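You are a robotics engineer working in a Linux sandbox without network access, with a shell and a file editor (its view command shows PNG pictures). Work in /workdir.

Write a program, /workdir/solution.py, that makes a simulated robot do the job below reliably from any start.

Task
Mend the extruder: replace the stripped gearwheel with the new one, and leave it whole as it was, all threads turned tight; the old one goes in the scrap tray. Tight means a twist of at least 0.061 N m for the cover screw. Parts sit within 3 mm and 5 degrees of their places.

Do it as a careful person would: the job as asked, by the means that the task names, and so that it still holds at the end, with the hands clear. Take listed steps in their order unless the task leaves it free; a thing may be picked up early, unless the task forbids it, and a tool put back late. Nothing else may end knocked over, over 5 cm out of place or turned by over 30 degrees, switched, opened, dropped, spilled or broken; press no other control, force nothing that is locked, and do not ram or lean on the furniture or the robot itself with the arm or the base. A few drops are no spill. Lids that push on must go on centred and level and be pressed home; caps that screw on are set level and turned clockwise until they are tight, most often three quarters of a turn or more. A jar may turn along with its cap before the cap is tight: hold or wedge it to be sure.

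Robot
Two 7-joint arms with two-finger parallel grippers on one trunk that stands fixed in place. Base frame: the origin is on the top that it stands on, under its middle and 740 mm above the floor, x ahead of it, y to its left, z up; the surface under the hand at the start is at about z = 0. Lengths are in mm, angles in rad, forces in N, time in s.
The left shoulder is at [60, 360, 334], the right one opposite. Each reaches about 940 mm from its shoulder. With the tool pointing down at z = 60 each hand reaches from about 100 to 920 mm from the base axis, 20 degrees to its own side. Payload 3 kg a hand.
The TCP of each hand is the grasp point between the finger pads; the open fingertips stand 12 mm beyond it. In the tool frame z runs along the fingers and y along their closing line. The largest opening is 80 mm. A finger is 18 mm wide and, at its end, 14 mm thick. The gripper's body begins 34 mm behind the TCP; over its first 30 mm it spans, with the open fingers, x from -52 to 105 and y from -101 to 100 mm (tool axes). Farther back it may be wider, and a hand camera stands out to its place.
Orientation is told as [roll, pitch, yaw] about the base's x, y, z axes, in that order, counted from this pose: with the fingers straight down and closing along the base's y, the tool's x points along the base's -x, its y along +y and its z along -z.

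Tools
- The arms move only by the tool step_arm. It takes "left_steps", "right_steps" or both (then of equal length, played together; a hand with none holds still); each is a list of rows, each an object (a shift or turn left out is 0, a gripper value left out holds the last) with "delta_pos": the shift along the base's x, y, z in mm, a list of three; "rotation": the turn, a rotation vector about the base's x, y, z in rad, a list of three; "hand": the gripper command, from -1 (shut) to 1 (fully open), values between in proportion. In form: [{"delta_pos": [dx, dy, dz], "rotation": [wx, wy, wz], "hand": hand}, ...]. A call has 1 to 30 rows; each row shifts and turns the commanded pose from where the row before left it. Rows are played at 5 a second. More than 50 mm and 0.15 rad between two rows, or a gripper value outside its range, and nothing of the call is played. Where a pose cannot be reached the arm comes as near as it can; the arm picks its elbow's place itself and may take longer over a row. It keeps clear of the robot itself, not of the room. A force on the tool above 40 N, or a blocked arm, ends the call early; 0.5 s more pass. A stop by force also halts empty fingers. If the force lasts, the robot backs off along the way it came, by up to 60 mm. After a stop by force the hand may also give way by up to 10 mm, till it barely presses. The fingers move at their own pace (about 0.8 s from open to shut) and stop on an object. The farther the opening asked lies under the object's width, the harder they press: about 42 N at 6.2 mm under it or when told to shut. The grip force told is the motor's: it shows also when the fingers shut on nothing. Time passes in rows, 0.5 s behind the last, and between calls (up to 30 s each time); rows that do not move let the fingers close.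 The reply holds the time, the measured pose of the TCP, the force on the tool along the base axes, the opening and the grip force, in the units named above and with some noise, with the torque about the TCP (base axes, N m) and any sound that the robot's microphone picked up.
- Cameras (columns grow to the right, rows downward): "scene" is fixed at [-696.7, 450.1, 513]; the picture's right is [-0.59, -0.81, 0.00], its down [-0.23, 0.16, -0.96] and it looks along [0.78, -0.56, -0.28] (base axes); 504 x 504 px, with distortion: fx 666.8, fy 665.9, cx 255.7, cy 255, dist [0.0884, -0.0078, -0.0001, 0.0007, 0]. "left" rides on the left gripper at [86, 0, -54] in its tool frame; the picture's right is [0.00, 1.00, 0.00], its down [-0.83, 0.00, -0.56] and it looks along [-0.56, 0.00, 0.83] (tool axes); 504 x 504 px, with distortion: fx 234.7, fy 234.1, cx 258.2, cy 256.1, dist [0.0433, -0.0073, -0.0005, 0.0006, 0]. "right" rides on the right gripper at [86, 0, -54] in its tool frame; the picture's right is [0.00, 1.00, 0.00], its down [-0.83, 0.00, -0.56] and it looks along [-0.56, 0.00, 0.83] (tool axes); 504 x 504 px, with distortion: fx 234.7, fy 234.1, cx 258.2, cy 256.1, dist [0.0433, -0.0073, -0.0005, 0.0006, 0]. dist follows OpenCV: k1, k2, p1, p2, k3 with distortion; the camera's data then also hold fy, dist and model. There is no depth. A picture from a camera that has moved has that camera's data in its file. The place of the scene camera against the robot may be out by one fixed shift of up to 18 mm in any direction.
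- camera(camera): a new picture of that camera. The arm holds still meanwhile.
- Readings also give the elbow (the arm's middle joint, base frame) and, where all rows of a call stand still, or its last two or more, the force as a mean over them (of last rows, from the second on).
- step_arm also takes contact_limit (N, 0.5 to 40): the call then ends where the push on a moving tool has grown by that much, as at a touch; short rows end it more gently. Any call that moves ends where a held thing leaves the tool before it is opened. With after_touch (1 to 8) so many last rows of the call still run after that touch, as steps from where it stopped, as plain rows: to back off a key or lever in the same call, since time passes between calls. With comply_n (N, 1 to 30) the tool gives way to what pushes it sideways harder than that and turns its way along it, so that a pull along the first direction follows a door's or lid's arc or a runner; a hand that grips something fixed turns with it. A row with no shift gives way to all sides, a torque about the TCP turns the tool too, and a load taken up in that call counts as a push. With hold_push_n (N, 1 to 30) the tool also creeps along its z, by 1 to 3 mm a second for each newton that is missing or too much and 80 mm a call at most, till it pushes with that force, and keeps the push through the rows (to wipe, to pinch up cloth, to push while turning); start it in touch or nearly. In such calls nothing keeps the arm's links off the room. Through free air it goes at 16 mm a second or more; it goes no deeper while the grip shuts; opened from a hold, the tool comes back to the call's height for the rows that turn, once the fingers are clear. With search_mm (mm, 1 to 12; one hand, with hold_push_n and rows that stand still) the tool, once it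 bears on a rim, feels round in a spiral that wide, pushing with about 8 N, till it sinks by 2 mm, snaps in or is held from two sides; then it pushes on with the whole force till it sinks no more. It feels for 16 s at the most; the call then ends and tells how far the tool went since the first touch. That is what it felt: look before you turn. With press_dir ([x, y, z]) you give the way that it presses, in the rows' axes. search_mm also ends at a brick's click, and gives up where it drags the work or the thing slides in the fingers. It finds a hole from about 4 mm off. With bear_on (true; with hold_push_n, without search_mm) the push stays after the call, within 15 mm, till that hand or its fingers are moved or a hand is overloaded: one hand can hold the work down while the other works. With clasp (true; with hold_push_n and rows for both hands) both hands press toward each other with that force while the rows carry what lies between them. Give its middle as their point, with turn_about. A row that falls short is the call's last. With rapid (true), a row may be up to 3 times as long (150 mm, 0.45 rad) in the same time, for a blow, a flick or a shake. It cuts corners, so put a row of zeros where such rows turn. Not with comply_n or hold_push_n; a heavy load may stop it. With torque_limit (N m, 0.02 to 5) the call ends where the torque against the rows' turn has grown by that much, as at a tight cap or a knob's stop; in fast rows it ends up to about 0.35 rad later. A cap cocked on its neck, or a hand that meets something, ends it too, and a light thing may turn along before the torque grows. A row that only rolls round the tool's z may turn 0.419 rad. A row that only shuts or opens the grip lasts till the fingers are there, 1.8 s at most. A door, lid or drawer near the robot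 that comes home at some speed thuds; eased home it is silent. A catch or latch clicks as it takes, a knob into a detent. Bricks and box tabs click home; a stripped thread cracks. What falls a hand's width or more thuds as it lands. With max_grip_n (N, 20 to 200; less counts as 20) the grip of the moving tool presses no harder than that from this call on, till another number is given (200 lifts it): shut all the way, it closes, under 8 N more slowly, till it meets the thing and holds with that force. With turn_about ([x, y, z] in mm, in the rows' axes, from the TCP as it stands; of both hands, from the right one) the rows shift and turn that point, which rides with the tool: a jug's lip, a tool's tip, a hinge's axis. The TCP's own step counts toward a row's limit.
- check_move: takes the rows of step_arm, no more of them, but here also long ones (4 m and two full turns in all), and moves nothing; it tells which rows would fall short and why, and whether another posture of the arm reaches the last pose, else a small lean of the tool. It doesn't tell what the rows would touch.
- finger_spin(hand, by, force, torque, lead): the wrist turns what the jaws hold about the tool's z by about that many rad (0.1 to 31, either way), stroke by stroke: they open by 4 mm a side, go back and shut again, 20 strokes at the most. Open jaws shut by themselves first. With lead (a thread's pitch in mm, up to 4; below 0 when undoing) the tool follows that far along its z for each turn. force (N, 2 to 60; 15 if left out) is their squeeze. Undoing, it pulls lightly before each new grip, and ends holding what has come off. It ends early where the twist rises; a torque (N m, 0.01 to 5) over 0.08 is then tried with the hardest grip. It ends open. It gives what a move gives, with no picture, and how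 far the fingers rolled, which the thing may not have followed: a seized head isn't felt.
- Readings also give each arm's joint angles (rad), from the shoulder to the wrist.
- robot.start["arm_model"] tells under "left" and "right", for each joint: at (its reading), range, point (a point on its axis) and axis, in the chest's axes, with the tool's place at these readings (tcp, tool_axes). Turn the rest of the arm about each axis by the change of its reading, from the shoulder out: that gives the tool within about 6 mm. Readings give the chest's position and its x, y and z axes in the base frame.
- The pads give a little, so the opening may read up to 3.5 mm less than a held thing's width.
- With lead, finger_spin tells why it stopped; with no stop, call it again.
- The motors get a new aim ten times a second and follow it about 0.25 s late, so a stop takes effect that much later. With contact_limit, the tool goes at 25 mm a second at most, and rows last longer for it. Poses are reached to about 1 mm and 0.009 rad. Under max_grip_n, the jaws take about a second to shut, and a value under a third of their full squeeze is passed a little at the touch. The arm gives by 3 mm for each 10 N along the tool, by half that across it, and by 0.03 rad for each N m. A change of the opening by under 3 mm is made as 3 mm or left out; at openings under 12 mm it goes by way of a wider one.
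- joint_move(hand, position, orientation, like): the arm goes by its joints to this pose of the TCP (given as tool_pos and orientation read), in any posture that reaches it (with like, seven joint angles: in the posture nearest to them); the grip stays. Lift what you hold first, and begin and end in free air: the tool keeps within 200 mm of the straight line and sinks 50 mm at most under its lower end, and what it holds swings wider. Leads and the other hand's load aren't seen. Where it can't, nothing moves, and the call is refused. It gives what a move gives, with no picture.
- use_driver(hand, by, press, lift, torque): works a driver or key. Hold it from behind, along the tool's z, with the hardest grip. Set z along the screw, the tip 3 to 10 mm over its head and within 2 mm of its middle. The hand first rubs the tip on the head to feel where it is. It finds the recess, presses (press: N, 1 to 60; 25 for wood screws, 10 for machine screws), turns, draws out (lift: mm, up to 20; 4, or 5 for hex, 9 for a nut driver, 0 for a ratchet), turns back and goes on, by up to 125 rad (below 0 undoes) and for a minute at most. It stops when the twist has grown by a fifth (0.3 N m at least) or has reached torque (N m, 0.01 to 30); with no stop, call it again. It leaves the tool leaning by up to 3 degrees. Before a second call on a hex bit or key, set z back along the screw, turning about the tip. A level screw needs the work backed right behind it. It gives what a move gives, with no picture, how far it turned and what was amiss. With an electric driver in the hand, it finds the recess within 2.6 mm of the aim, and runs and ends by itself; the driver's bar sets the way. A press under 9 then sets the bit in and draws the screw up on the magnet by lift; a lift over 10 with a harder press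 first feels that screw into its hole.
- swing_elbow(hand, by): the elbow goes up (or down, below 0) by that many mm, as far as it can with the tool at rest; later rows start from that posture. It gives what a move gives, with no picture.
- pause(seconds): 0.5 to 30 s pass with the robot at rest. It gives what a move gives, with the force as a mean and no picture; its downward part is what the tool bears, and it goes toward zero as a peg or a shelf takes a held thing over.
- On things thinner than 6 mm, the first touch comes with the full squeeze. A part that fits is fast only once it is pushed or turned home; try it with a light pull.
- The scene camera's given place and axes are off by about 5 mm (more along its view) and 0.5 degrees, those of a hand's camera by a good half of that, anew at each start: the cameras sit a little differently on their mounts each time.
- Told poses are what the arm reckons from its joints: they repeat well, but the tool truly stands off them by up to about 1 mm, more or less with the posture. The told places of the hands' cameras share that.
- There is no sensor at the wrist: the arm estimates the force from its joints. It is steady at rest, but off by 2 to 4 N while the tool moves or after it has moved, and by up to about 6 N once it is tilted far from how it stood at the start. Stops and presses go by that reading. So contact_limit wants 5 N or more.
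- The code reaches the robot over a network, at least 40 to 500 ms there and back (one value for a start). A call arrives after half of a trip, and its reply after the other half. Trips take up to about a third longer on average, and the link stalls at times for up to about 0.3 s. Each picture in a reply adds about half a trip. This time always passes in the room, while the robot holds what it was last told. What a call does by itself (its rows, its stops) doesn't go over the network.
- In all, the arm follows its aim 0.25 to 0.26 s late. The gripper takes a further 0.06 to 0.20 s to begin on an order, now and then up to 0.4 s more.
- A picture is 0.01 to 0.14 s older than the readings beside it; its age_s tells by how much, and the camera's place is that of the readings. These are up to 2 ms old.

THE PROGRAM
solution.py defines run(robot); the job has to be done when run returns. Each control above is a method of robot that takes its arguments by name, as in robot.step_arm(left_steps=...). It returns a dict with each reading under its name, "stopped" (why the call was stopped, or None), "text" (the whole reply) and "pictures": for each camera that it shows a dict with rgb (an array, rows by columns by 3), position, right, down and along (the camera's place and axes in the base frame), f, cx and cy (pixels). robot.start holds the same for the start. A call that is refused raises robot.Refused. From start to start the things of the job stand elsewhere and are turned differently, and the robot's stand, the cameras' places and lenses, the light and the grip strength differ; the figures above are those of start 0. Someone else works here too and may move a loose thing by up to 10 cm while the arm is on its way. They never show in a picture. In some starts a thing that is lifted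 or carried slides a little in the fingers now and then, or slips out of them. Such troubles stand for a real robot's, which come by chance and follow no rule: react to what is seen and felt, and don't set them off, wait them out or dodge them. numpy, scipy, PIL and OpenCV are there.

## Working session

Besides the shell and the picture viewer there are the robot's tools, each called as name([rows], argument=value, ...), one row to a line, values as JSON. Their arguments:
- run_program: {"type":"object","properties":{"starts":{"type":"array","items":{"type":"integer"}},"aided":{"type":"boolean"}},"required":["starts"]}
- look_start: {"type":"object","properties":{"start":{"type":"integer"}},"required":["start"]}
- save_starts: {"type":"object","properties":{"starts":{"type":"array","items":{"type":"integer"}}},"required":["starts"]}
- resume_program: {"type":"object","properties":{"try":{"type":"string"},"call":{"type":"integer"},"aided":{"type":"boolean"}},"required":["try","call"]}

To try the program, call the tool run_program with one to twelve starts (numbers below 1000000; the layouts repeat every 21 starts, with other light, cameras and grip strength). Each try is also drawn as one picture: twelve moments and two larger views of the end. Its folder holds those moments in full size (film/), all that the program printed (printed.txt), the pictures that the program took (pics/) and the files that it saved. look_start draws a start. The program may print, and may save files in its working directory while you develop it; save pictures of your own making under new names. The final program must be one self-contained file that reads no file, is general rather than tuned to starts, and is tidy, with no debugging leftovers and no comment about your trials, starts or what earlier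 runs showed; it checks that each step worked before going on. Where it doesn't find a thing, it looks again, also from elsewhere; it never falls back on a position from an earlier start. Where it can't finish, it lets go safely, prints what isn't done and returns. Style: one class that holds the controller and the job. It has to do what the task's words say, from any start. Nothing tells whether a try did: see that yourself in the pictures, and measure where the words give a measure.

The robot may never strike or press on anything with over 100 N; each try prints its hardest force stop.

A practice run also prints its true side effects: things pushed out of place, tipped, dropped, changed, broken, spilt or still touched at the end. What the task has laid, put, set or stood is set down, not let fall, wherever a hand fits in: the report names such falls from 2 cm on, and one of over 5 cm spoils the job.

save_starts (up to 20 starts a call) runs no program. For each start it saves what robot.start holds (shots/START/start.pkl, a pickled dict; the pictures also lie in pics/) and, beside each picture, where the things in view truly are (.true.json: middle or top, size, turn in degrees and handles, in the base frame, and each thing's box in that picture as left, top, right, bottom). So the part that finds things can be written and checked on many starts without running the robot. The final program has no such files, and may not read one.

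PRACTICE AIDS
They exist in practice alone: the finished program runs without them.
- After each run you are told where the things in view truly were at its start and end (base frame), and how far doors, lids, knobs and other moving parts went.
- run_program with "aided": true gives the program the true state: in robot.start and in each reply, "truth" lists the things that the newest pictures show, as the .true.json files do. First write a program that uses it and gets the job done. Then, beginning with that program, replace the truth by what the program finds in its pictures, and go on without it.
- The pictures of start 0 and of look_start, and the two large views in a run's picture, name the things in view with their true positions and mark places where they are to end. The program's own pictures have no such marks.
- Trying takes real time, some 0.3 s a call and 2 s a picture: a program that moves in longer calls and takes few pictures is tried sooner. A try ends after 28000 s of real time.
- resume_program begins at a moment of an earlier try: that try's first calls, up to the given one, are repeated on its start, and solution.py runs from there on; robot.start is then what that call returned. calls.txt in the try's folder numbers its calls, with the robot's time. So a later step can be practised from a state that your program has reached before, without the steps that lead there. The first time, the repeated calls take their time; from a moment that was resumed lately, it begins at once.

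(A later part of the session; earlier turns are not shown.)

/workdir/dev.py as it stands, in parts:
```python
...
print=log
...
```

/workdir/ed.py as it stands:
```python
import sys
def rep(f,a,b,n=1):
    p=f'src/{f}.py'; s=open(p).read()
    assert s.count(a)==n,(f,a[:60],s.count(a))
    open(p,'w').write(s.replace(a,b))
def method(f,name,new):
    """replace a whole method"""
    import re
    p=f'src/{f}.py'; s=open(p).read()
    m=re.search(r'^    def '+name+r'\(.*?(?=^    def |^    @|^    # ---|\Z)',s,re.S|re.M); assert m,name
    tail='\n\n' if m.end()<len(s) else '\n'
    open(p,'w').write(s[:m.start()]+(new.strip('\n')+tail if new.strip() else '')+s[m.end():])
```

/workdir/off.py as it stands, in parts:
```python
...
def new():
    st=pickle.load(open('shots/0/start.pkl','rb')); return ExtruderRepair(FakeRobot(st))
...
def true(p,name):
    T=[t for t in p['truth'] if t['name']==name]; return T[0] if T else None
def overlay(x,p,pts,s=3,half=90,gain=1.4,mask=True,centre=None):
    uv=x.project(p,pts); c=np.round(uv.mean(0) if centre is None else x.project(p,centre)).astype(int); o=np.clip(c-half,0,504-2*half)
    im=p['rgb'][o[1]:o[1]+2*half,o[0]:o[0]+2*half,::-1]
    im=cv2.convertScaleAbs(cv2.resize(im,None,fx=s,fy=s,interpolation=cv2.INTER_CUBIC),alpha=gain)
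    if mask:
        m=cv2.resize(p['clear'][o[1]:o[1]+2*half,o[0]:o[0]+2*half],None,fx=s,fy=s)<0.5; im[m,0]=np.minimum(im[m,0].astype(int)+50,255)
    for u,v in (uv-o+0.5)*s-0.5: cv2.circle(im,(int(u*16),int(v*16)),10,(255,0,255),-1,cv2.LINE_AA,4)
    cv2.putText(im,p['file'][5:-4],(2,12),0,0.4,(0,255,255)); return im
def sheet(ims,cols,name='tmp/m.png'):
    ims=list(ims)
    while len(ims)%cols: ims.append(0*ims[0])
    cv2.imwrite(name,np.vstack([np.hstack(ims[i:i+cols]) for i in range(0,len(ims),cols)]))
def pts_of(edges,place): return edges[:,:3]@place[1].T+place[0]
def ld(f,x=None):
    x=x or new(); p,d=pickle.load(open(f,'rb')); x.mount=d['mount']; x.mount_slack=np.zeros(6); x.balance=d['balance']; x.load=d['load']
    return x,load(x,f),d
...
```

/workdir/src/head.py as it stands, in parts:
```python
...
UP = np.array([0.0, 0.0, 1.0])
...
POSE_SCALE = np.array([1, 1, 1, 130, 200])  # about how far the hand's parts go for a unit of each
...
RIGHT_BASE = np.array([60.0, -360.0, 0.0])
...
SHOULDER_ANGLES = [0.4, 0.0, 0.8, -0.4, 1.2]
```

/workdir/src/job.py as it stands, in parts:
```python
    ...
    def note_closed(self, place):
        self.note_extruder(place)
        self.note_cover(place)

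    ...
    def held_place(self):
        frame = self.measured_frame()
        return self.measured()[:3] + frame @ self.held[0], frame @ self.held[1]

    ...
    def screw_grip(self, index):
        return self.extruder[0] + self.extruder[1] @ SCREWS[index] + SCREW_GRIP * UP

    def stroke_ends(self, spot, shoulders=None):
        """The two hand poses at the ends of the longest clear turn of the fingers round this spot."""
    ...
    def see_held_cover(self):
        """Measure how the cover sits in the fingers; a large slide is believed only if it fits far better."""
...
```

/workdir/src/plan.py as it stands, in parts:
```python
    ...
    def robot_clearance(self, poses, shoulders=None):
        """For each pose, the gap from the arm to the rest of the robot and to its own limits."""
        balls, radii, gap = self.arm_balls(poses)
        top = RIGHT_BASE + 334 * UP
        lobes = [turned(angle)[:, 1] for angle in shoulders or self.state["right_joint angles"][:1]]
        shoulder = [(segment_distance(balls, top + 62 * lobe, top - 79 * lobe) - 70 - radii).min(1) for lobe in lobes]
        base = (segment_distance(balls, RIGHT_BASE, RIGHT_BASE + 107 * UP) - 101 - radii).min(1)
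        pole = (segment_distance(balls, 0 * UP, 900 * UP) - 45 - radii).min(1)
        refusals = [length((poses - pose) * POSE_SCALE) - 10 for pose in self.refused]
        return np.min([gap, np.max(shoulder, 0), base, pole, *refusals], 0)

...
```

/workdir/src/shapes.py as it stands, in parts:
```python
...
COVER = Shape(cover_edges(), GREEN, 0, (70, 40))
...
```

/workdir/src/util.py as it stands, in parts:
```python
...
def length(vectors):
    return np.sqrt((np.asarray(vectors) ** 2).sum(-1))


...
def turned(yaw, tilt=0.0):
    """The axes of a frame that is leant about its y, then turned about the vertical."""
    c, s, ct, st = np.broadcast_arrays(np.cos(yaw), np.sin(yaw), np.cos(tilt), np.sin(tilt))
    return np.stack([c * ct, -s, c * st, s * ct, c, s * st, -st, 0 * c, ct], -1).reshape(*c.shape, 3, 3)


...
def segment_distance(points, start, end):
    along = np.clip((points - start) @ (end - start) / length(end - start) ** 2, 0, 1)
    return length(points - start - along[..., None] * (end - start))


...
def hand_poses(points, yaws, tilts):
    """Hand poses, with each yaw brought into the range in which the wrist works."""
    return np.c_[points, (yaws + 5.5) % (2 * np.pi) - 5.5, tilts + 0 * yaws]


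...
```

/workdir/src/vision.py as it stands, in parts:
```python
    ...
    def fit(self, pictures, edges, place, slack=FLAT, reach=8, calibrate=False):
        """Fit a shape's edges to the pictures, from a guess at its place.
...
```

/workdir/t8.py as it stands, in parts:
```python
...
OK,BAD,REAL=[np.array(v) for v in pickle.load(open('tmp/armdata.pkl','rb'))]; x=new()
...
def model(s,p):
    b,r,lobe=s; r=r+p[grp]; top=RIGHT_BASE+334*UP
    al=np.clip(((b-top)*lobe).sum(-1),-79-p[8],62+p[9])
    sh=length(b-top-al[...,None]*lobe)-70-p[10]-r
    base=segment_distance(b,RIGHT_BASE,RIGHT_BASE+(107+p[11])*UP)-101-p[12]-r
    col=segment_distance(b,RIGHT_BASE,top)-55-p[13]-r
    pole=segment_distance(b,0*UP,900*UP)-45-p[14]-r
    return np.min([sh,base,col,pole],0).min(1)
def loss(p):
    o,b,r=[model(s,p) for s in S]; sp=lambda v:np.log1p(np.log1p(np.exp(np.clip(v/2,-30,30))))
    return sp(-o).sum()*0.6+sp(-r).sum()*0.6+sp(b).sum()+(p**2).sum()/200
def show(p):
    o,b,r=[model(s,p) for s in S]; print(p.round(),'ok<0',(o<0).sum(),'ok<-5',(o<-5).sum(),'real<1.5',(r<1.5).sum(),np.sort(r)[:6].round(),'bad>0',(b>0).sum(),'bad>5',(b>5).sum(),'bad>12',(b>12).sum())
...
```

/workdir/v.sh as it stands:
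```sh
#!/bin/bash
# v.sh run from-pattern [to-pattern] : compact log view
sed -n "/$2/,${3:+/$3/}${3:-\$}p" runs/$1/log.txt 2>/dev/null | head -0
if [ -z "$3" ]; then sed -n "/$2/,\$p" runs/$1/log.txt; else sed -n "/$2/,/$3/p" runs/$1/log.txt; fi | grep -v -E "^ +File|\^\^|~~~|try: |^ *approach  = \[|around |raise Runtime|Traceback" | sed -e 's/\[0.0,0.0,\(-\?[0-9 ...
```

```bash
cd /workdir && cat >> t8.py <<'EOF'
f=lambda q:np.r_[np.zeros(8),q]
q=minimize(lambda q:loss(f(q)),p[8:],method='Powell',options=dict(maxfev=1500)).x; show(f(q))
f2=lambda q:np.r_[0,0,0,0,q[0],0,0,0,q[1:]]
q=minimize(lambda q:loss(f2(q)),np.r_[-10,q],method='Powell',options=dict(maxfev=1500)).x; show(f2(q))
o,b,r=[model(s,f2(q)) for s in S]
print(BAD[b>9].round(1),b[b>9].round()); print(REAL[r<4].round(1))
EOF
python3 t8.py
```

```text
[0. 0. 0. 0. 0. 0. 0. 0. 0. 0. 0. 0. 0. 0. 0.] ok<0 309 ok<-5 118 real<1.5 2 [-32. -32.   3.   3.   5.   6.] bad>0 114 bad>5 87 bad>12 38
[  1.  -0. -12.  -2. -14.   3.   1. -15.   0.  24. -10.   4.   6.   5. -16.] ok<0 53 ok<-5 12 real<1.5 4 [-1. -1. -1.  1.  2.  4.] bad>0 76 bad>5 25 bad>12 10
[  0.   0.   0.   0.   0.   0.   0.   0.  -0.  25. -13.   5.   5.   6. -18.] ok<0 65 ok<-5 21 real<1.5 5 [-14. -14.  -0.   1.   1.   2.] bad>0 100 bad>5 40 bad>12 8
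[  0.   0.   0.   0. -15.   0.   0.   0.  -0.  24.  -9.   6.   5.   5. -18.] ok<0 57 ok<-5 15 real<1.5 3 [-14. -14.  -0.   2.   2.   2.] bad>0 83 bad>5 25 bad>12 8
[[ -11.1 -161.8   43.1   -0.8    0.5    0.8]
 [ 101.  -214.6  154.    -0.8   -0.2    0.8]
 [ 154.2 -274.1  145.    -1.9   -0.4    0.8]
 [ 179.8 -274.5  150.9   -3.4   -0.2    0.8]
 [ 193.9 -165.4  240.6   -4.4   -0.    -0.4]
 [ 158.6 -248.6  117.3   -4.6    0.7   -0.4]
 [ 168.5 -170.2  186.8   -3.3   -0.1   -0.4]
 [ 163.9 -259.4  133.4   -1.5   -0.5   -0.4]
 [ -28.1  -99.1   50.4   -0.8    0.5   -0.4]
 [ 118.1 -217.5  127.3    0.2    0.8    0.4]
 [ 179.2 -276.3  146.2   -0.3    0.7    0.4]
 [  99.  -220.3  156.     0.4    0.7    0.4]] [10. 13. 10. 16.  9. 14. 13. 16. 11. 16. 22. 18.]
[[ 221.2 -365.1   52.5   -3.5    0.     0.3]
 [ 190.1 -277.8  200.1   -4.2    0.6    1.1]
 [ 233.9 -404.3   66.    -4.     0.2    0.4]
 [ 234.  -404.2   66.    -4.     0.2    0.4]
 [ 247.5 -416.6   26.1   -3.8    0.1    0.4]
 [  43.  -227.7  201.9    0.4    0.6    1.1]
 [ 115.7  -91.4   51.6   -1.6    0.     0.4]
 [ 115.7  -91.4   51.6   -1.6    0.     0.4]
 [  44.5 -174.2  133.5   -3.     0.6    1.1]
 [ 252.8 -278.    92.1    0.4    0.     0.4]
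 [ 252.9 -278.    92.3    0.4    0.     0.4]]
```

```bash
cd /workdir && cp -r src old/src_035 && cat > t9.py <<'EOF'
exec(open('off.py').read())
for ex in ((253,-405),(253,-305),(253,-205),(203,-155),(253,-155)):
    x=new(); x.note_closed((np.array([*ex,78.3]),turned(-np.pi/2))); x.opening=16
    yaws=np.arange(-4.8,0.4,0.2)
    room=lambda sh:min(np.median(x.robot_clearance(hand_poses(np.tile(x.screw_grip(i)+sh,(len(yaws),1)),yaws,0),SHOULDER_ANGLES)) for i in (0,1))
    out=[round(room(0),1)]
    for sh in ((0,0,0),(4,28,0),(24,28,0)) if ex[1]<-400 else ((0,0,0),):
        x.note_closed((np.array([*ex,78.3])+sh,turned(-np.pi/2)))
        out.append((round(room(0),1),[[tuple(x.stroke_ends(x.screw_grip(i),[a])[:,3].round(1).tolist()) for a in (0.4,0,0.8,-0.4)] for i in (0,1)]))
    print(ex,*out,sep='\n   ')
EOF
python3 t9.py > tmp/a.txt
python3 - <<'EOF'
from ed import *
rep('plan','''        shoulder = [(segment_distance(balls, top + 62 * lobe, top - 79 * lobe) - 70 - radii).min(1) for lobe in lobes]
        base = (segment_distance(balls, RIGHT_BASE, RIGHT_BASE + 107 * UP) - 101 - radii).min(1)
        pole = (segment_distance(balls, 0 * UP, 900 * UP) - 45 - radii).min(1)
        refusals = [length((poses - pose) * POSE_SCALE) - 10 for pose in self.refused]
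        return np.min([gap, np.max(shoulder, 0), base, pole, *refusals], 0)''',
'''        shoulder = [(segment_distance(balls, top + 86 * lobe, top - 79 * lobe) - 59 - radii).min(1) for lobe in lobes]
        posts = [(segment_distance(balls, foot, foot + height * UP) - radius - radii).min(1)
                 for foot, height, radius in ((RIGHT_BASE, 112, 106), (RIGHT_BASE, 334, 60), (0 * UP, 900, 40))]
        refusals = [length((poses - pose) * POSE_SCALE) - 10 for pose in self.refused]
        return np.min([gap, np.max(shoulder, 0), *posts, *refusals], 0)''')
EOF
python3 t9.py > tmp/b.txt; diff tmp/a.txt tmp/b.txt | cut -c1-200
```

```text
3,4c3,4
<    (np.float64(-10.0), [[(-4.5, -2.0), (-4.5, -2.0), (-4.5, -2.0), (-5.4, -5.4)], [(-5.4, -5.4), (-5.4, -5.4), (-5.4, -5.4), (-5.4, -5.4)]])
<    (np.float64(16.2), [[(-4.5, -1.8), (-4.5, -1.8), (-4.5, -1.8), (-5.4, -5.4)], [(-4.9, -0.3), (-4.9, -0.3), (-5.4, -5.4), (-5.4, -5.4)]])
---
>    (np.float64(-10.0), [[(-4.4, -2.2), (-4.4, -2.2), (-4.4, -2.2), (-5.4, -5.4)], [(-5.4, -5.4), (-5.4, -5.4), (-5.4, -5.4), (-5.4, -5.4)]])
>    (np.float64(10.5), [[(-4.3, -1.9), (-4.3, -1.9), (-4.3, -1.9), (-5.4, -5.4)], [(-4.7, -2.1), (-4.7, -2.1), (-4.7, -2.1), (-5.4, -5.4)]])
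7,8c7,8
<    18.9
<    (np.float64(18.9), [[(-4.8, 0.5), (-4.8, 0.5), (-4.8, 0.5), (-4.8, 0.5)], [(-4.3, -1.7), (-4.3, -1.7), (-4.3, -1.7), (-5.4, -5.4)]])
---
>    12.3
>    (np.float64(12.3), [[(-4.8, 0.5), (-4.8, 0.5), (-4.8, 0.5), (-4.8, 0.5)], [(-4.2, -1.9), (-4.2, -1.9), (-4.2, -1.9), (-5.4, -5.4)]])
10,11c10,11
<    51.9
<    (np.float64(51.9), [[(-4.8, 0.6), (-4.8, 0.6), (-4.8, 0.6), (-4.8, 0.6)], [(-4.8, 0.6), (-4.8, 0.6), (-4.8, 0.6), (-4.8, 0.6)]])
---
>    45.8
>    (np.float64(45.8), [[(-4.8, 0.6), (-4.8, 0.6), (-4.8, 0.6), (-4.8, 0.6)], [(-4.8, 0.6), (-4.8, 0.6), (-4.8, 0.6), (-4.8, 0.6)]])
13,14c13,14
<    45.7
<    (np.float64(45.7), [[(-4.8, 0.5), (-4.8, 0.5), (-4.8, 0.5), (-4.8, 0.5)], [(-4.9, 0.5), (-4.9, 0.5), (-4.9, 0.5), (-4.9, 0.5)]])
---
>    39.7
>    (np.float64(39.7), [[(-4.8, 0.5), (-4.8, 0.5), (-4.8, 0.5), (-4.8, 0.5)], [(-4.9, 0.5), (-4.9, 0.5), (-4.9, 0.5), (-4.9, 0.5)]])
16,17c16,17
<    73.4
<    (np.float64(73.4), [[(-4.8, 0.6), (-4.8, 0.6), (-4.8, 0.6), (-4.8, 0.6)], [(-4.8, 0.6), (-4.8, 0.6), (-4.8, 0.6), (-4.8, 0.6)]])
---
>    67.8
>    (np.float64(67.8), [[(-4.8, 0.6), (-4.8, 0.6), (-4.8, 0.6), (-4.8, 0.6)], [(-4.8, 0.6), (-4.8, 0.6), (-4.8, 0.6), (-4.8, 0.6)]])
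```

```bash
cd /workdir && python3 - <<'EOF'
from ed import *
rep('plan','top + 86 * lobe, top - 79 * lobe) - 59 - radii','top + 66 * lobe, top - 79 * lobe) - 68 - radii')
rep('plan','((RIGHT_BASE, 112, 106), (RIGHT_BASE, 334, 60), (0 * UP, 900, 40))','((RIGHT_BASE, 110, 103), (RIGHT_BASE, 334, 60), (0 * UP, 900, 43))')
EOF
python3 t9.py > tmp/b.txt; diff tmp/a.txt tmp/b.txt | cut -c1-200; W=150 ./v.sh 033_start66 '> fit_new_gear' | cut -c1-190 | head -90
```

```text
3,4c3,4
<    (np.float64(-10.0), [[(-4.5, -2.0), (-4.5, -2.0), (-4.5, -2.0), (-5.4, -5.4)], [(-5.4, -5.4), (-5.4, -5.4), (-5.4, -5.4), (-5.4, -5.4)]])
<    (np.float64(16.2), [[(-4.5, -1.8), (-4.5, -1.8), (-4.5, -1.8), (-5.4, -5.4)], [(-4.9, -0.3), (-4.9, -0.3), (-5.4, -5.4), (-5.4, -5.4)]])
---
>    (np.float64(-10.0), [[(-4.4, -2.1), (-4.4, -2.1), (-4.4, -2.1), (-5.4, -5.4)], [(-5.4, -5.4), (-5.4, -5.4), (-5.4, -5.4), (-5.4, -5.4)]])
>    (np.float64(14.1), [[(-4.4, -1.9), (-4.4, -1.9), (-4.4, -1.9), (-5.4, -5.4)], [(-4.8, -2.0), (-4.8, -2.0), (-5.4, -5.4), (-5.4, -5.4)]])
7,8c7,8
<    18.9
<    (np.float64(18.9), [[(-4.8, 0.5), (-4.8, 0.5), (-4.8, 0.5), (-4.8, 0.5)], [(-4.3, -1.7), (-4.3, -1.7), (-4.3, -1.7), (-5.4, -5.4)]])
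---
>    15.9
>    (np.float64(15.9), [[(-4.8, 0.5), (-4.8, 0.5), (-4.8, 0.5), (-4.8, 0.5)], [(-4.2, -1.8), (-4.2, -1.8), (-4.2, -1.8), (-5.4, -5.4)]])
10,11c10,11
<    51.9
<    (np.float64(51.9), [[(-4.8, 0.6), (-4.8, 0.6), (-4.8, 0.6), (-4.8, 0.6)], [(-4.8, 0.6), (-4.8, 0.6), (-4.8, 0.6), (-4.8, 0.6)]])
---
>    49.2
>    (np.float64(49.2), [[(-4.8, 0.6), (-4.8, 0.6), (-4.8, 0.6), (-4.8, 0.6)], [(-4.8, 0.6), (-4.8, 0.6), (-4.8, 0.6), (-4.8, 0.6)]])
13,14c13,14
<    45.7
<    (np.float64(45.7), [[(-4.8, 0.5), (-4.8, 0.5), (-4.8, 0.5), (-4.8, 0.5)], [(-4.9, 0.5), (-4.9, 0.5), (-4.9, 0.5), (-4.9, 0.5)]])
---
>    43.0
>    (np.float64(43.0), [[(-4.8, 0.5), (-4.8, 0.5), (-4.8, 0.5), (-4.8, 0.5)], [(-4.9, 0.5), (-4.9, 0.5), (-4.9, 0.5), (-4.9, 0.5)]])
16,17c16,17
<    73.4
<    (np.float64(73.4), [[(-4.8, 0.6), (-4.8, 0.6), (-4.8, 0.6), (-4.8, 0.6)], [(-4.8, 0.6), (-4.8, 0.6), (-4.8, 0.6), (-4.8, 0.6)]])
---
>    70.8
>    (np.float64(70.8), [[(-4.8, 0.6), (-4.8, 0.6), (-4.8, 0.6), (-4.8, 0.6)], [(-4.8, 0.6), (-4.8, 0.6), (-4.8, 0.6), (-4.8, 0.6)]])
> fit_new_gear t=299.2 
pic28 t=302.5 [198.1,-144.3,109.3,-4.19,0] w=37.1
fit = (<[203.7,-152.6,78.3] -89.3> [0.7]) 
> find_gear t=302.5 (new gearwheel)
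! t=302.5 check_move {'left hand would fall short': 'row 13, 14, 15, 16, 17, 18, 19, 20, 21, 22, 23, 24, 25, 26, 27 (row 13: the arm would meet the ot
! t=302.5 check_move {'left hand would fall short': 'row 18, 19, 20, 21, 22, 23, 24, 25, 26, 27 (row 18: the arm would meet the other arm; short by 27
! t=302.5 check_move {'left hand would fall short': 'row 13, 14, 15, 16, 17, 18, 19, 20, 21, 22, 23, 24, 25, 26, 27 (row 13: the arm would meet the ot
! t=302.5 check_move {'left hand would fall short': 'row 18, 19, 20, 21, 22, 23, 24, 25, 26, 27 (row 18: the arm would meet the other arm; short by 18
! t=302.5 check_move {'left hand would fall short': 'row 15, 16, 17, 18, 19, 20, 21, 22, 23, 24, 25, 26, 27 (row 15: the arm would meet the other arm;
! t=302.5 check_move {'left hand would fall short': 'row 21, 22, 23, 24, 25, 26, 27, 28 (row 21: the arm would meet the other arm; short by 19.0 mm an
! t=302.5 check_move {'left hand would fall short': 'row 20, 21, 22, 23, 24, 25, 26, 27 (row 20: the arm would meet the other arm; short by 19.0 mm an
! t=302.5 check_move {'left hand would fall short': 'row 18, 19, 20, 21, 22, 23, 24, 25, 26 (row 18: the arm would meet the other arm; short by 39.0 m
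joint_move t=458.0 [0, -0.318, -1.559]
! t=458.0 check_move {'left hand would fall short': 'row 19, 20, 21, 22, 23, 24, 25, 26, 27 (row 19: the arm would meet the other arm; short by 34.0 m
pic29 t=489.8 [77.0,-163.4,53.1,0.4,0.6] w=37.1 new[-18,-239,14]y93t35
pic30 t=491.3 [76.0,-164.8,53.5,0.4,0.6] w=37.1
fit_gear = (<[47.3,-186.7,0.2] [0,1.7,-103.6]> 0.09) 
fit_gear = (<[48.2,-179.0,11.3] [0,39.2,124.0]> 0.20) 
fit_gear = (<[48.5,-190.9,16.4] [180.0,60.8,-78.3]> 0.18) 
fit_gear = (<[43.1,-192.0,16.6] [0,74.7,61.5]> 0.19) 
> survey t=491.3 
pic31 t=502.5 [289.9,-60.3,380.3,0,0.45] w=37.1
pic32 t=505.0 [300.6,-299.6,345.0,0,0.35] w=37.1
pic33 t=510.9 [260.1,-179.9,380.6,-3.1,0.35] w=37.1
gear_spots = ([-18.0,-240.0,11.0] [196.0,-4.0,11.0] [24.0,-182.0,11.0] [46.0,-180.0,11.0] [-30.0,28.0,11.0] [68.0,-184.0,11.0] [42.0,-4.0,11.0]) 
! t=510.9 check_move {'left hand would fall short': 'row 7, 8, 9, 10, 11, 12, 13, 14, 15, 16, 17, 18, 19, 20, 21, 22, 23, 24, 25 (row 7: the arm would
! t=510.9 check_move {'left hand would fall short': 'row 13, 14, 15, 16, 17, 18, 19, 20, 21, 22, 23, 24, 25, 26 (row 13: the arm would meet the other 
approach = None cpu 154
pic34 t=510.9 [260.1,-179.9,380.6,-3.1,0.35] w=37.1
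! t=510.9 check_move {'left hand would fall short': 'row 8, 9, 10, 11, 12, 13, 14, 15, 16, 17, 18, 19, 20, 21, 22 (row 8: the arm would meet the other
! t=510.9 check_move {'left hand would fall short': 'row 9, 10, 11, 12, 13, 14, 15, 16, 17, 18, 19, 20, 21, 22 (row 9: the arm would meet the other ar
! t=510.9 check_move {'left hand would fall short': 'row 11, 12, 13, 14, 15, 16, 17, 18, 19, 20, 21, 22, 23, 24, 25, 26 (row 11: the arm would meet th
! t=510.9 check_move {'left hand would fall short': 'row 7, 8, 9, 10, 11, 12, 13, 14, 15, 16, 17, 18, 19, 20, 21, 22, 23, 24, 25 (row 7: the arm would
! t=510.9 check_move {'left hand would fall short': 'row 6, 7, 8, 9, 10, 11, 12, 13, 14, 15, 16, 17, 18, 19, 20, 21, 22, 23 (row 6: the arm would meet
approach = None cpu 174
pic35 t=510.9 [260.1,-179.9,380.6,-3.1,0.35] w=37.1
fit_gear = (<[-21.6,-245.0,7.4] [0,3.3,177.0]> 0.43) 
fit_gear = (<[-8.3,-236.0,10.5] [0,43.1,-165.7]> 0.57) 
fit_gear = (<[-13.7,-252.9,15.3] [180.0,61.6,-123.9]> 0.56) 
fit_gear = (<[-4.2,-233.1,6.7] [0,67.5,-116.4]> 0.61) 
pic36 t=721.0 [173.9,-2.9,65.6,-3.2,0.2] w=37.1
pic37 t=722.8 [186.1,-3.3,69.4,-3.2,0] w=37.1
fit_gear = (<[197.0,-5.6,2.9] [0,0.3,167.1]> 1.81) 
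brownness = 0.47888815 
joint_move t=726.8 [1.105, -0.312, -2.656]
pic38 t=730.5 [164.8,-171.7,103.1,-2.8,0.6] w=37.1
pic39 t=733.2 [204.7,-157.7,119.5,-2.8,-0.2] w=37.1
fit_gear = (<[202.3,-162.5,51.9] [0,8.6,80.0]> 0.60) 
fit_gear = (<[202.9,-168.0,59.7] [0,30.3,19.4]> 0.52) 
fit_gear = (<[219.8,-153.0,70.2] [180.0,55.8,-39.5]> 0.64) 
fit_gear = (<[211.9,-157.4,57.6] [0,79.3,123.2]> 0.57) 
! t=733.2 check_move {'left hand would fall short': "row 21, 22 (row 21: the arm would meet the robot's body; short by 19.0 mm and 0.209 rad; no clear
! t=733.2 check_move {'left hand would fall short': "row 21, 22, 23 (row 21: the arm would meet the robot's body; short by 26.0 mm and 0.122 rad; no c
! t=733.2 check_move {'left hand would fall short': "row 16, 17, 18, 19, 20, 21 (row 16: the arm would meet the robot's body; short by 26.0 mm and 0.1
! t=733.2 check_move {'left hand would fall short': "row 24, 25, 26, 27 (row 24: the arm would meet the robot's body; short by 9.0 mm and 0.035 rad; n
! t=733.2 check_move {'left hand would fall short': "row 26, 27, 28 (row 26: the arm would meet the robot's body; short by 15.0 mm and 0.087 rad; no c
! t=733.2 check_move {'left hand would fall short': "row 23, 25, 26 (row 23: the arm would meet the robot's body; short by 5.0 mm and 0.052 rad; no cl
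! t=733.2 check_move {'left hand would fall short': "row 22 (row 22: the arm would meet the robot's body; short by 14.0 mm and 0.052 rad; no clear pos
pic40 t=804.1 [-17.7,-188.1,133.9,-3.0,0.6] w=37.1
! t=804.1 check_move {'left hand would fall short': "row 27 (row 27: the arm would meet the robot's body; short by 18.0 mm and 0.017 rad; no clear pos
! t=804.1 check_move {'left hand would fall short': "row 1, 2, 3, 4, 5, 7 (row 1: the arm would meet the robot's body; short by 4.0 mm and 0.035 rad; 
! t=804.1 check_move {'left hand would fall short': "row 6, 7, 8, 9 (row 6: the arm would meet the robot's body; short by 19.0 mm and 0.105 rad; no cl
! t=804.1 check_move {'left hand would fall short': "row 2, 3, 4, 5 (row 2: the arm would meet the robot's body; short by 7.0 mm and 0.017 rad; no cle
! t=804.1 check_move {'left hand would fall short': "row 1, 3, 4, 5, 6 (row 1: the arm would meet the robot's body; short by 25.0 mm and 0.087 rad; no
! t=804.1 check_move {'left hand would fall short': "row 2, 3, 4, 5, 6 (row 2: the arm would meet the robot's body; short by 8.0 mm and 0.017 rad; ano
pic41 t=822.1 [83.3,-173.4,126.9,-2.99,-0.2] w=37.1
fit_gear = (<[25.7,-172.5,0.5] [0,2.0,-10.4]> 0.08) 
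fit_gear = (<[25.4,-185.8,2.6] [0,35.2,162.6]> 0.15) cpu 3
fit_gear = (<[12.3,-186.8,20.4] [-180.0,64.0,-103.4]> 0.16) cpu 3
fit_gear = (<[12.3,-185.7,17.6] [0,74.5,79.3]> 0.16) 
! t=822.1 check_move {'left hand would fall short': "row 21, 22, 23, 24 (row 21: the arm would meet the robot's body; short by 24.0 mm and 0.157 rad; 
! t=822.1 check_move {'left hand would fall short': "row 15, 16, 17, 18, 19, 20 (row 15: the arm would meet the robot's body; short by 14.0 mm and 0.1
! t=822.1 check_move {'left hand would fall short': "row 24, 25, 26 (row 24: the arm would meet the robot's body; short by 6.0 mm and 0.07 rad; no cle
! t=822.1 check_move {'left hand would fall short': "row 16, 17, 18, 19, 20, 21, 22, 23, 24, 25, 26, 27 (row 16: the arm would meet the robot's body; 
! t=822.1 check_move {'left hand would fall short': "row 20, 21, 22, 23 (row 20: the arm would meet the robot's body; short by 19.0 mm and 0.157 rad; 
! t=822.1 check_move {'left hand would fall short': "row 26, 27 (row 26: the arm would meet the robot's body; short by 10.0 mm and 0.087 rad; no clear
! t=822.1 check_move {'left hand would fall short': "row 20, 21, 22, 23, 24 (row 20: the arm would meet the robot's body; short by 17.0 mm and 0.122 r
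! t=822.1 check_move {'left hand would fall short': "row 20, 21, 22 (row 20: the arm would meet the robot's body; short by 10.0 mm and 0.157 rad; no c
! t=822.1 check_move {'left hand would fall short': "row 23, 24 (row 23: the arm would meet the robot's body; short by 23.0 mm and 0.175 rad; another 
pic42 t=876.6 [4.1,-185.6,134.4,-2.99,0.6] w=37.1
pic43 t=885.7 [104.8,-171.3,126.4,-3.0,-0.2] w=37.1
fit_gear = (<[37.0,-180.5,9.1] [0,2.4,117.4]> 0.09) 
fit_gear = (<[46.4,-168.3,10.7] [0,37.4,-138.7]> 0.10) 
fit_gear = (<[38.0,-196.6,24.5] [180.0,63.0,-83.0]> 0.09) 
fit_gear = (<[29.6,-177.1,16.3] [0,73.1,21.2]> 0.10) 
pic44 t=900.6 [61.8,83.7,174.0,-2.6,-0.2] w=37.1
pic45 t=902.0 [61.8,83.6,174.0,-2.6,-0.2] w=37.1
fit_gear = (<[-39.9,36.5,0.4] [0,6.2,65.9]> 0.61) 
fit_gear = (<[-13.9,18.3,11.8] [0,44.4,143.7]> 1.19) 
fit_gear = (<[-39.3,26.2,25.3] [180.0,63.8,161.9]> 1.21) 
```

```bash
cd /workdir && python3 - <<'EOF'
from ed import *
rep('plan','top + 66 * lobe, top - 79 * lobe) - 68 - radii','top + 62 * lobe, top - 79 * lobe) - 70 - radii')
rep('plan','((RIGHT_BASE, 110, 103), (RIGHT_BASE, 334, 60), (0 * UP, 900, 43))','((RIGHT_BASE, 107, 101), (RIGHT_BASE, 334, 60), (0 * UP, 900, 45))')
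EOF
W=200 ./v.sh 033_start56 '> grip_cover' | head -40; ls runs/033_start56 | head -40; grep -n "" runs/033_start56/calls.txt | sed -n '/23[0-9]\./,/26[0-9]\./p' | cut -c1-150 | head -30
```

```text
> grip_cover t=234.7 
pic16 t=240.9 [253.4,-204.7,103.5,-1.57,0] w=56.3
fit = (<[253.6,-205.9,78.3] -90.1> [0.83]) 
lower ([253.64,-205.9,77.8,-1.57,0]) = 0.10 
hold = True 
grip_cover = True 
pic17 t=248.9 [253.5,-206.4,106.2,-1.57,0] w=38.9 cov[253,-205,88]y-90t0 scr[253,-178,93]y11t0 scr[253,-232,93]y-44t0 old[253,-210,62]y-92t0
fit = (<[253.6,-208.5,107.3] [-0.1,-0.2,-90.1]> [0.09]) 
fit = (<[252.7,-210.0,107.8] [-19.1,2.7,-89.4]> [0.19]) 
> set_aside t=248.9 
! t=253.3 step_arm {'stopped': 'stopped in row 9 (left hand): the held thing left the tool; the commanded pose is now the measured one', 'heard': 'thud'} [189.0, -180.4, 131.1] [1.3, 0.2, -0.9]
approach = None 
> find_cover t=255.9 
pic18 t=257.8 [209.6,-184.0,71.2,-0.2,0.2] w=56.0 cov[205,-191,24]y-57t53 scr[186,-171,20]y93t70 scr[215,-215,33]y23t53
pic19 t=262.7 [175.9,-197.6,70.2,-2.2,0.2] w=56.0
fit = (<[192.2,-174.3,20.6] [36.7,-14.4,-58.3]> [0.28,0.16]) 
fit = (<[191.8,-176.3,17.0] [-35.4,22.4,124.9]> [0.19,0.18]) 
> survey t=262.7 
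pic20 t=267.0 [289.8,-60.1,380.3,0,0.45] w=56.0
pic21 t=269.5 [300.3,-300.2,344.4,0,0.35] w=56.0
pic22 t=275.3 [259.6,-180.0,380.2,-3.1,0.35] w=56.0
fit = (<[200.8,-193.3,26.9] [47.8,-13.5,-57.5]> [0.58,0.82,0.62]) 
fit = (<[201.5,-193.1,26.2] [-45.3,13.5,122.3]> [0.63,0.58,0.57]) 
search = <[200.8,-193.3,26.9] [47.8,-13.5,-57.5]> 
pic23 t=279.7 [178.7,-192.1,81.6,-3.2,0.2] w=56.0
pic24 t=282.9 [192.3,-212.9,82.3,-2.0,0.2] w=56.0
fit = (<[200.1,-193.7,29.0] [50.7,-14.5,-57.4]> [0.36,0.33]) 
fit = (<[204.9,-190.7,34.9] [-41.8,8.7,120.6]> [0.23,0.28]) 
fit = (<[444.1,-205.5,95.1] [3.9,-33.1,84.5]> [0,0.39,0.28]) 
fit = (<[439.4,-205.8,101.7] [0.6,36.0,-100.2]> [0,0.35,0.4]) 
fit = (<[230.0,-550.4,84.1] [1.6,9.9,101.1]> [0,0.1,0]) 
fit = (<[229.3,-550.5,84.7] [-2.2,-11.3,-80.6]> [0,0.1,0.03]) 
search = None 
fit = (<[411.2,-335.9,56.1] [-6.5,-7.6,83.4]> [0.52,0.61,0.27]) 
fit = (<[411.1,-336.1,56.8] [5.2,7.1,-96.6]> [0.64,0.71,0.35]) 
fit = (<[236.7,-207.4,58.7] [54.0,-7.2,-12.1]> [0.15,0.14,0.28]) 
fit = (<[232.5,-198.4,47.3] [-38.3,9.5,-178.9]> [0.32,0.31,0.38]) 
search = <[411.1,-336.1,56.8] [5.2,7.1,-96.6]> 
pic25 t=288.0 [371.9,-349.8,99.0,-2.8,0.6] w=56.0
pic26 t=294.4 [402.5,-334.5,141.9,-0.2,0] w=56.0
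calls.txt
film
film.png
log.txt
p001_survey.pkl
p002_survey.pkl
p003_survey.pkl
p004_find_extruder.pkl
p005_find_extruder.pkl
p006_find_extruder.pkl
p007_find_extruder.pkl
p008_find_extruder.pkl
p009_confirm.pkl
p010_see_screws.pkl
p011_confirm.pkl
p012_see_screws.pkl
p013_survey.pkl
p014_survey.pkl
p015_survey.pkl
p016_confirm.pkl
p017_see_held_cover.pkl
p018_see_cover.pkl
p019_see_cover.pkl
p020_survey.pkl
p021_survey.pkl
p022_survey.pkl
p023_see_cover.pkl
p024_see_cover.pkl
p025_see_cover.pkl
p026_see_cover.pkl
p027_see_cover.pkl
p028_see_cover.pkl
p029_see_cover.pkl
p030_see_cover.pkl
p031_see_cover.pkl
p032_see_cover.pkl
p033_see_cover.pkl
p034_see_cover.pkl
pics
printed.txt
131:131 234.7 s step_arm
132:132 234.7 s camera
133:133 237.5 s step_arm
134:134 237.7 s check_move
135:135 240.9 s step_arm
136:136 241.0 s camera
137:137 241.9 s step_arm
138:138 243.7 s step_arm
139:139 244.9 s step_arm
140:140 247.7 s step_arm
141:141 248.9 s step_arm
142:142 248.9 s camera
143:143 251.0 s check_move
144:144 253.3 s step_arm
145:145 254.7 s step_arm
146:146 255.9 s step_arm
147:147 256.1 s check_move
148:148 257.8 s step_arm
149:149 257.9 s camera
150:150 258.4 s check_move
151:151 262.7 s step_arm
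```

```bash
cd /workdir && cat > t10.py <<'EOF'
exec(open('off.py').read())
ims=[]
for f in ['runs/033_start56/p017_see_held_cover.pkl']+sorted(glob.glob('runs/03[0-4]*/p*see_held_cover.pkl')):
    x,p,d=ld(f); x.state=d; x.held=d['held']; x.aim[3]=d['yaw']; o,a=x.held_place(); t=true(p,'extruder cover')
    near=x.fit([p], COVER.edges, (o,a), [1, 1, 0.4, 0.02, 0.02, 0.01], 6)
    fits=[x.fit([p],COVER.edges,(o-k*UP,a),[3,3,3,0.06,0.06,0.03],10) for k in (0,4.5,9,13.5)]
    b=max(fits,key=lambda f:f[1][0])
    print(f[5:-20],'w',d['left_gripper_width'],'true dz',t and round(t['centre'][2]+8-o[2]),'near',near[1],(near[0][0]-o).round(1),'|',np.concatenate([f[1] for f in fits]),(b[0][0]-o).round(1))
    if len(ims)<4: ims.append(overlay(x,p,pts_of(COVER.edges,b[0]),2,130))
for n in (18,23): x,p,d=ld(glob.glob(f'runs/033_start56/p0{n}*')[0]); ims.append(overlay(x,p,np.array([[205,-191,24.]]),2,130))
sheet(ims,3)
EOF
python3 t10.py
```

```text
033_start56/p01 w 38.9 true dz -11 near [0.09] [-0.1 -2.5  0.7] | [0.19 0.66 0.66 0.66] [ -0.3   0.1 -10.6]
030_start13/p01 w 39.6 true dz 0 near [0.63] [ 0.1 -0.4  0.1] | [0.64 0.63 0.2  0.15] [ 0.1 -0.5  0.1]
030_start13/p01 w 39.5 true dz 0 near [0.59] [0.2 0.1 0.1] | [0.6  0.59 0.18 0.07] [0.2 0.3 0.2]
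030_start13/p04 w 39.5 true dz 0 near [0.65] [ 0.1 -0.1  0.2] | [0.66 0.38 0.22 0.15] [0.1 0.1 0.4]
030_start17/p01 w 39.3 true dz 0 near [0.7] [ 0.2 -0.4 -0.1] | [0.69 0.69 0.21 0.14] [ 0.2 -0.9 -0.4]
030_start17/p01 w 39.3 true dz 1 near [0.57] [-0.1  0.   0. ] | [0.57 0.57 0.14 0.08] [-0.1  0.2  0.1]
030_start17/p05 w 39.4 true dz 1 near [0.67] [ 1.5 -0.3  0.4] | [0.67 0.47 0.22 0.2 ] [ 1.5 -0.1  0.5]
030_start2/p02 w 69.3 true dz 0 near [0.21] [-0.6 -0.5  0.1] | [0.21 0.2  0.08 0.11] [-0.5 -0.5  0.2]
030_start2/p02 w 69.3 true dz 0 near [0.73] [ 0.3 -0.6  0.5] | [0.75 0.75 0.62 0.05] [0.3 0.  0.9]
030_start2/p04 w 69.4 true dz 1 near [0.2] [-0.1  0.1  0.1] | [0.21 0.2  0.1  0.11] [1.1 0.2 0.9]
030_start9/p01 w 39.6 true dz 0 near [0.7] [-0.6 -0.3  0.2] | [0.7  0.7  0.7  0.12] [-0.6 -0.1  0.4]
030_start9/p01 w 39.6 true dz 0 near [0.52] [ 0.2  0.1 -0.1] | [0.52 0.51 0.51 0.03] [ 0.2  0.1 -0.1]
030_start9/p04 w 39.6 true dz 0 near [0.73] [-0.1  0.1  0.5] | [0.75 0.75 0.32 0.16] [-0.1  0.5  0.7]
031_start3/p01 w 56.6 true dz -36 near [0.02] [-0.6 -1.3  0.3] | [0.03 0.17 0.14 0.16] [  4.5  -0.8 -12.3]
031_start3/p02 w 69.4 true dz 0 near [0.39] [-0.  -0.7  0.1] | [0.37 0.37 0.12 0.1 ] [-0.  -0.8  0. ]
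031_start3/p02 w 69.4 true dz 1 near [0.31] [-0.2  0.5  0. ] | [0.29 0.3  0.07 0.15] [-4.2  0.9 -1.5]
031_start3/p03 w 79.9 true dz -61 near [0.05] [0.4 0.4 0.1] | [0.05 0.05 0.04 0.05] [ 0.   1.3 -0.1]
031_start3/p03 w 39.3 true dz 1 near [0.45] [-1.  -1.1  0. ] | [0.45 0.27 0.13 0.14] [-1.  -1.8 -0.3]
031_start3/p03 w 39.3 true dz 1 near [0.22] [-0.1  0.1  0. ] | [0.26 0.27 0.14 0.14] [-0.8 -0.1  0.3]
031_start3/p04 w 56.6 true dz -79 near [0.04] [-0.9  0.  -0. ] | [0.06 0.06 0.04 0.06] [  3.3   2.8 -12.2]
031_start3/p05 w 39.3 true dz 7 near [0.38] [-1.4 -0.6  0. ] | [0.36 0.44 0.45 0.12] [ 0.6  1.8 -2.5]
031_start3/p05 w 39.3 true dz 7 near [0.24] [ 0.9 -0.1  0.4] | [0.36 0.4  0.41 0.11] [-0.   0.3 -2.5]
033_start49/p01 w 39.6 true dz 0 near [0.62] [-0.1 -0.1  0.4] | [0.62 0.61 0.6  0.22] [-0.1  0.2  0.5]
033_start49/p01 w 39.6 true dz 0 near [0.38] [-0.2  0.1  0.2] | [0.38 0.18 0.2  0.17] [0.  0.1 0.3]
033_start49/p04 w 39.4 true dz 0 near [0.64] [-0.2  0.3  0. ] | [0.64 0.64 0.38 0.15] [-0.2  0.4  0. ]
033_start52/p02 w 39.4 true dz 0 near [0.7] [ 0.2 -0.4  0.2] | [0.7  0.7  0.7  0.22] [ 0.2 -0.3  0.2]
033_start52/p02 w 39.4 true dz 0 near [0.48] [-0.1  0.1 -0.1] | [0.49 0.51 0.2  0.19] [ 0.   0.1 -0.2]
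033_start52/p07 w 39.4 true dz -1 near [0.71] [-0.3  0.  -0.1] | [0.71 0.4  0.23 0.09] [-0.3 -0.1 -0.1]
033_start53/p01 w 39.3 true dz 0 near [0.56] [ 0.  -0.2  0.1] | [0.56 0.56 0.19 0.05] [ 0.  -0.2  0.1]
033_start53/p01 w 39.3 true dz 0 near [0.48] [ 0.1 -0.1  0. ] | [0.47 0.48 0.46 0.18] [ 0.2 -0.2  0. ]
033_start53/p04 w 39.3 true dz -1 near [0.61] [ 0.4 -0.4 -0.1] | [0.61 0.59 0.24 0.07] [ 0.4 -0.6 -0.2]
033_start56/p01 w 38.9 true dz -11 near [0.09] [-0.1 -2.5  0.7] | [0.19 0.66 0.66 0.66] [ -0.3   0.1 -10.6]
033_start57/p01 w 39.5 true dz 0 near [0.61] [ 0.1 -0.4  0.4] | [0.61 0.61 0.32 0.11] [ 0.1 -0.2  0.5]
033_start57/p01 w 39.5 true dz 0 near [0.48] [-0.3  0.1 -0.1] | [0.48 0.48 0.48 0.19] [-0.1  0.1 -0.3]
033_start57/p05 w 39.5 true dz -1 near [0.67] [ 0.4  0.2 -0.1] | [0.66 0.65 0.65 0.06] [ 0.4  0.2 -0.1]
033_start66/p01 w 39.3 true dz 0 near [0.64] [ 0.1 -0.2 -0. ] | [0.65 0.65 0.18 0.17] [ 0.1 -0.3 -0.1]
033_start66/p01 w 39.3 true dz 1 near [0.4] [0.4 0.1 0.3] | [0.41 0.13 0.13 0.18] [-0.1  0.1  0.6]
```

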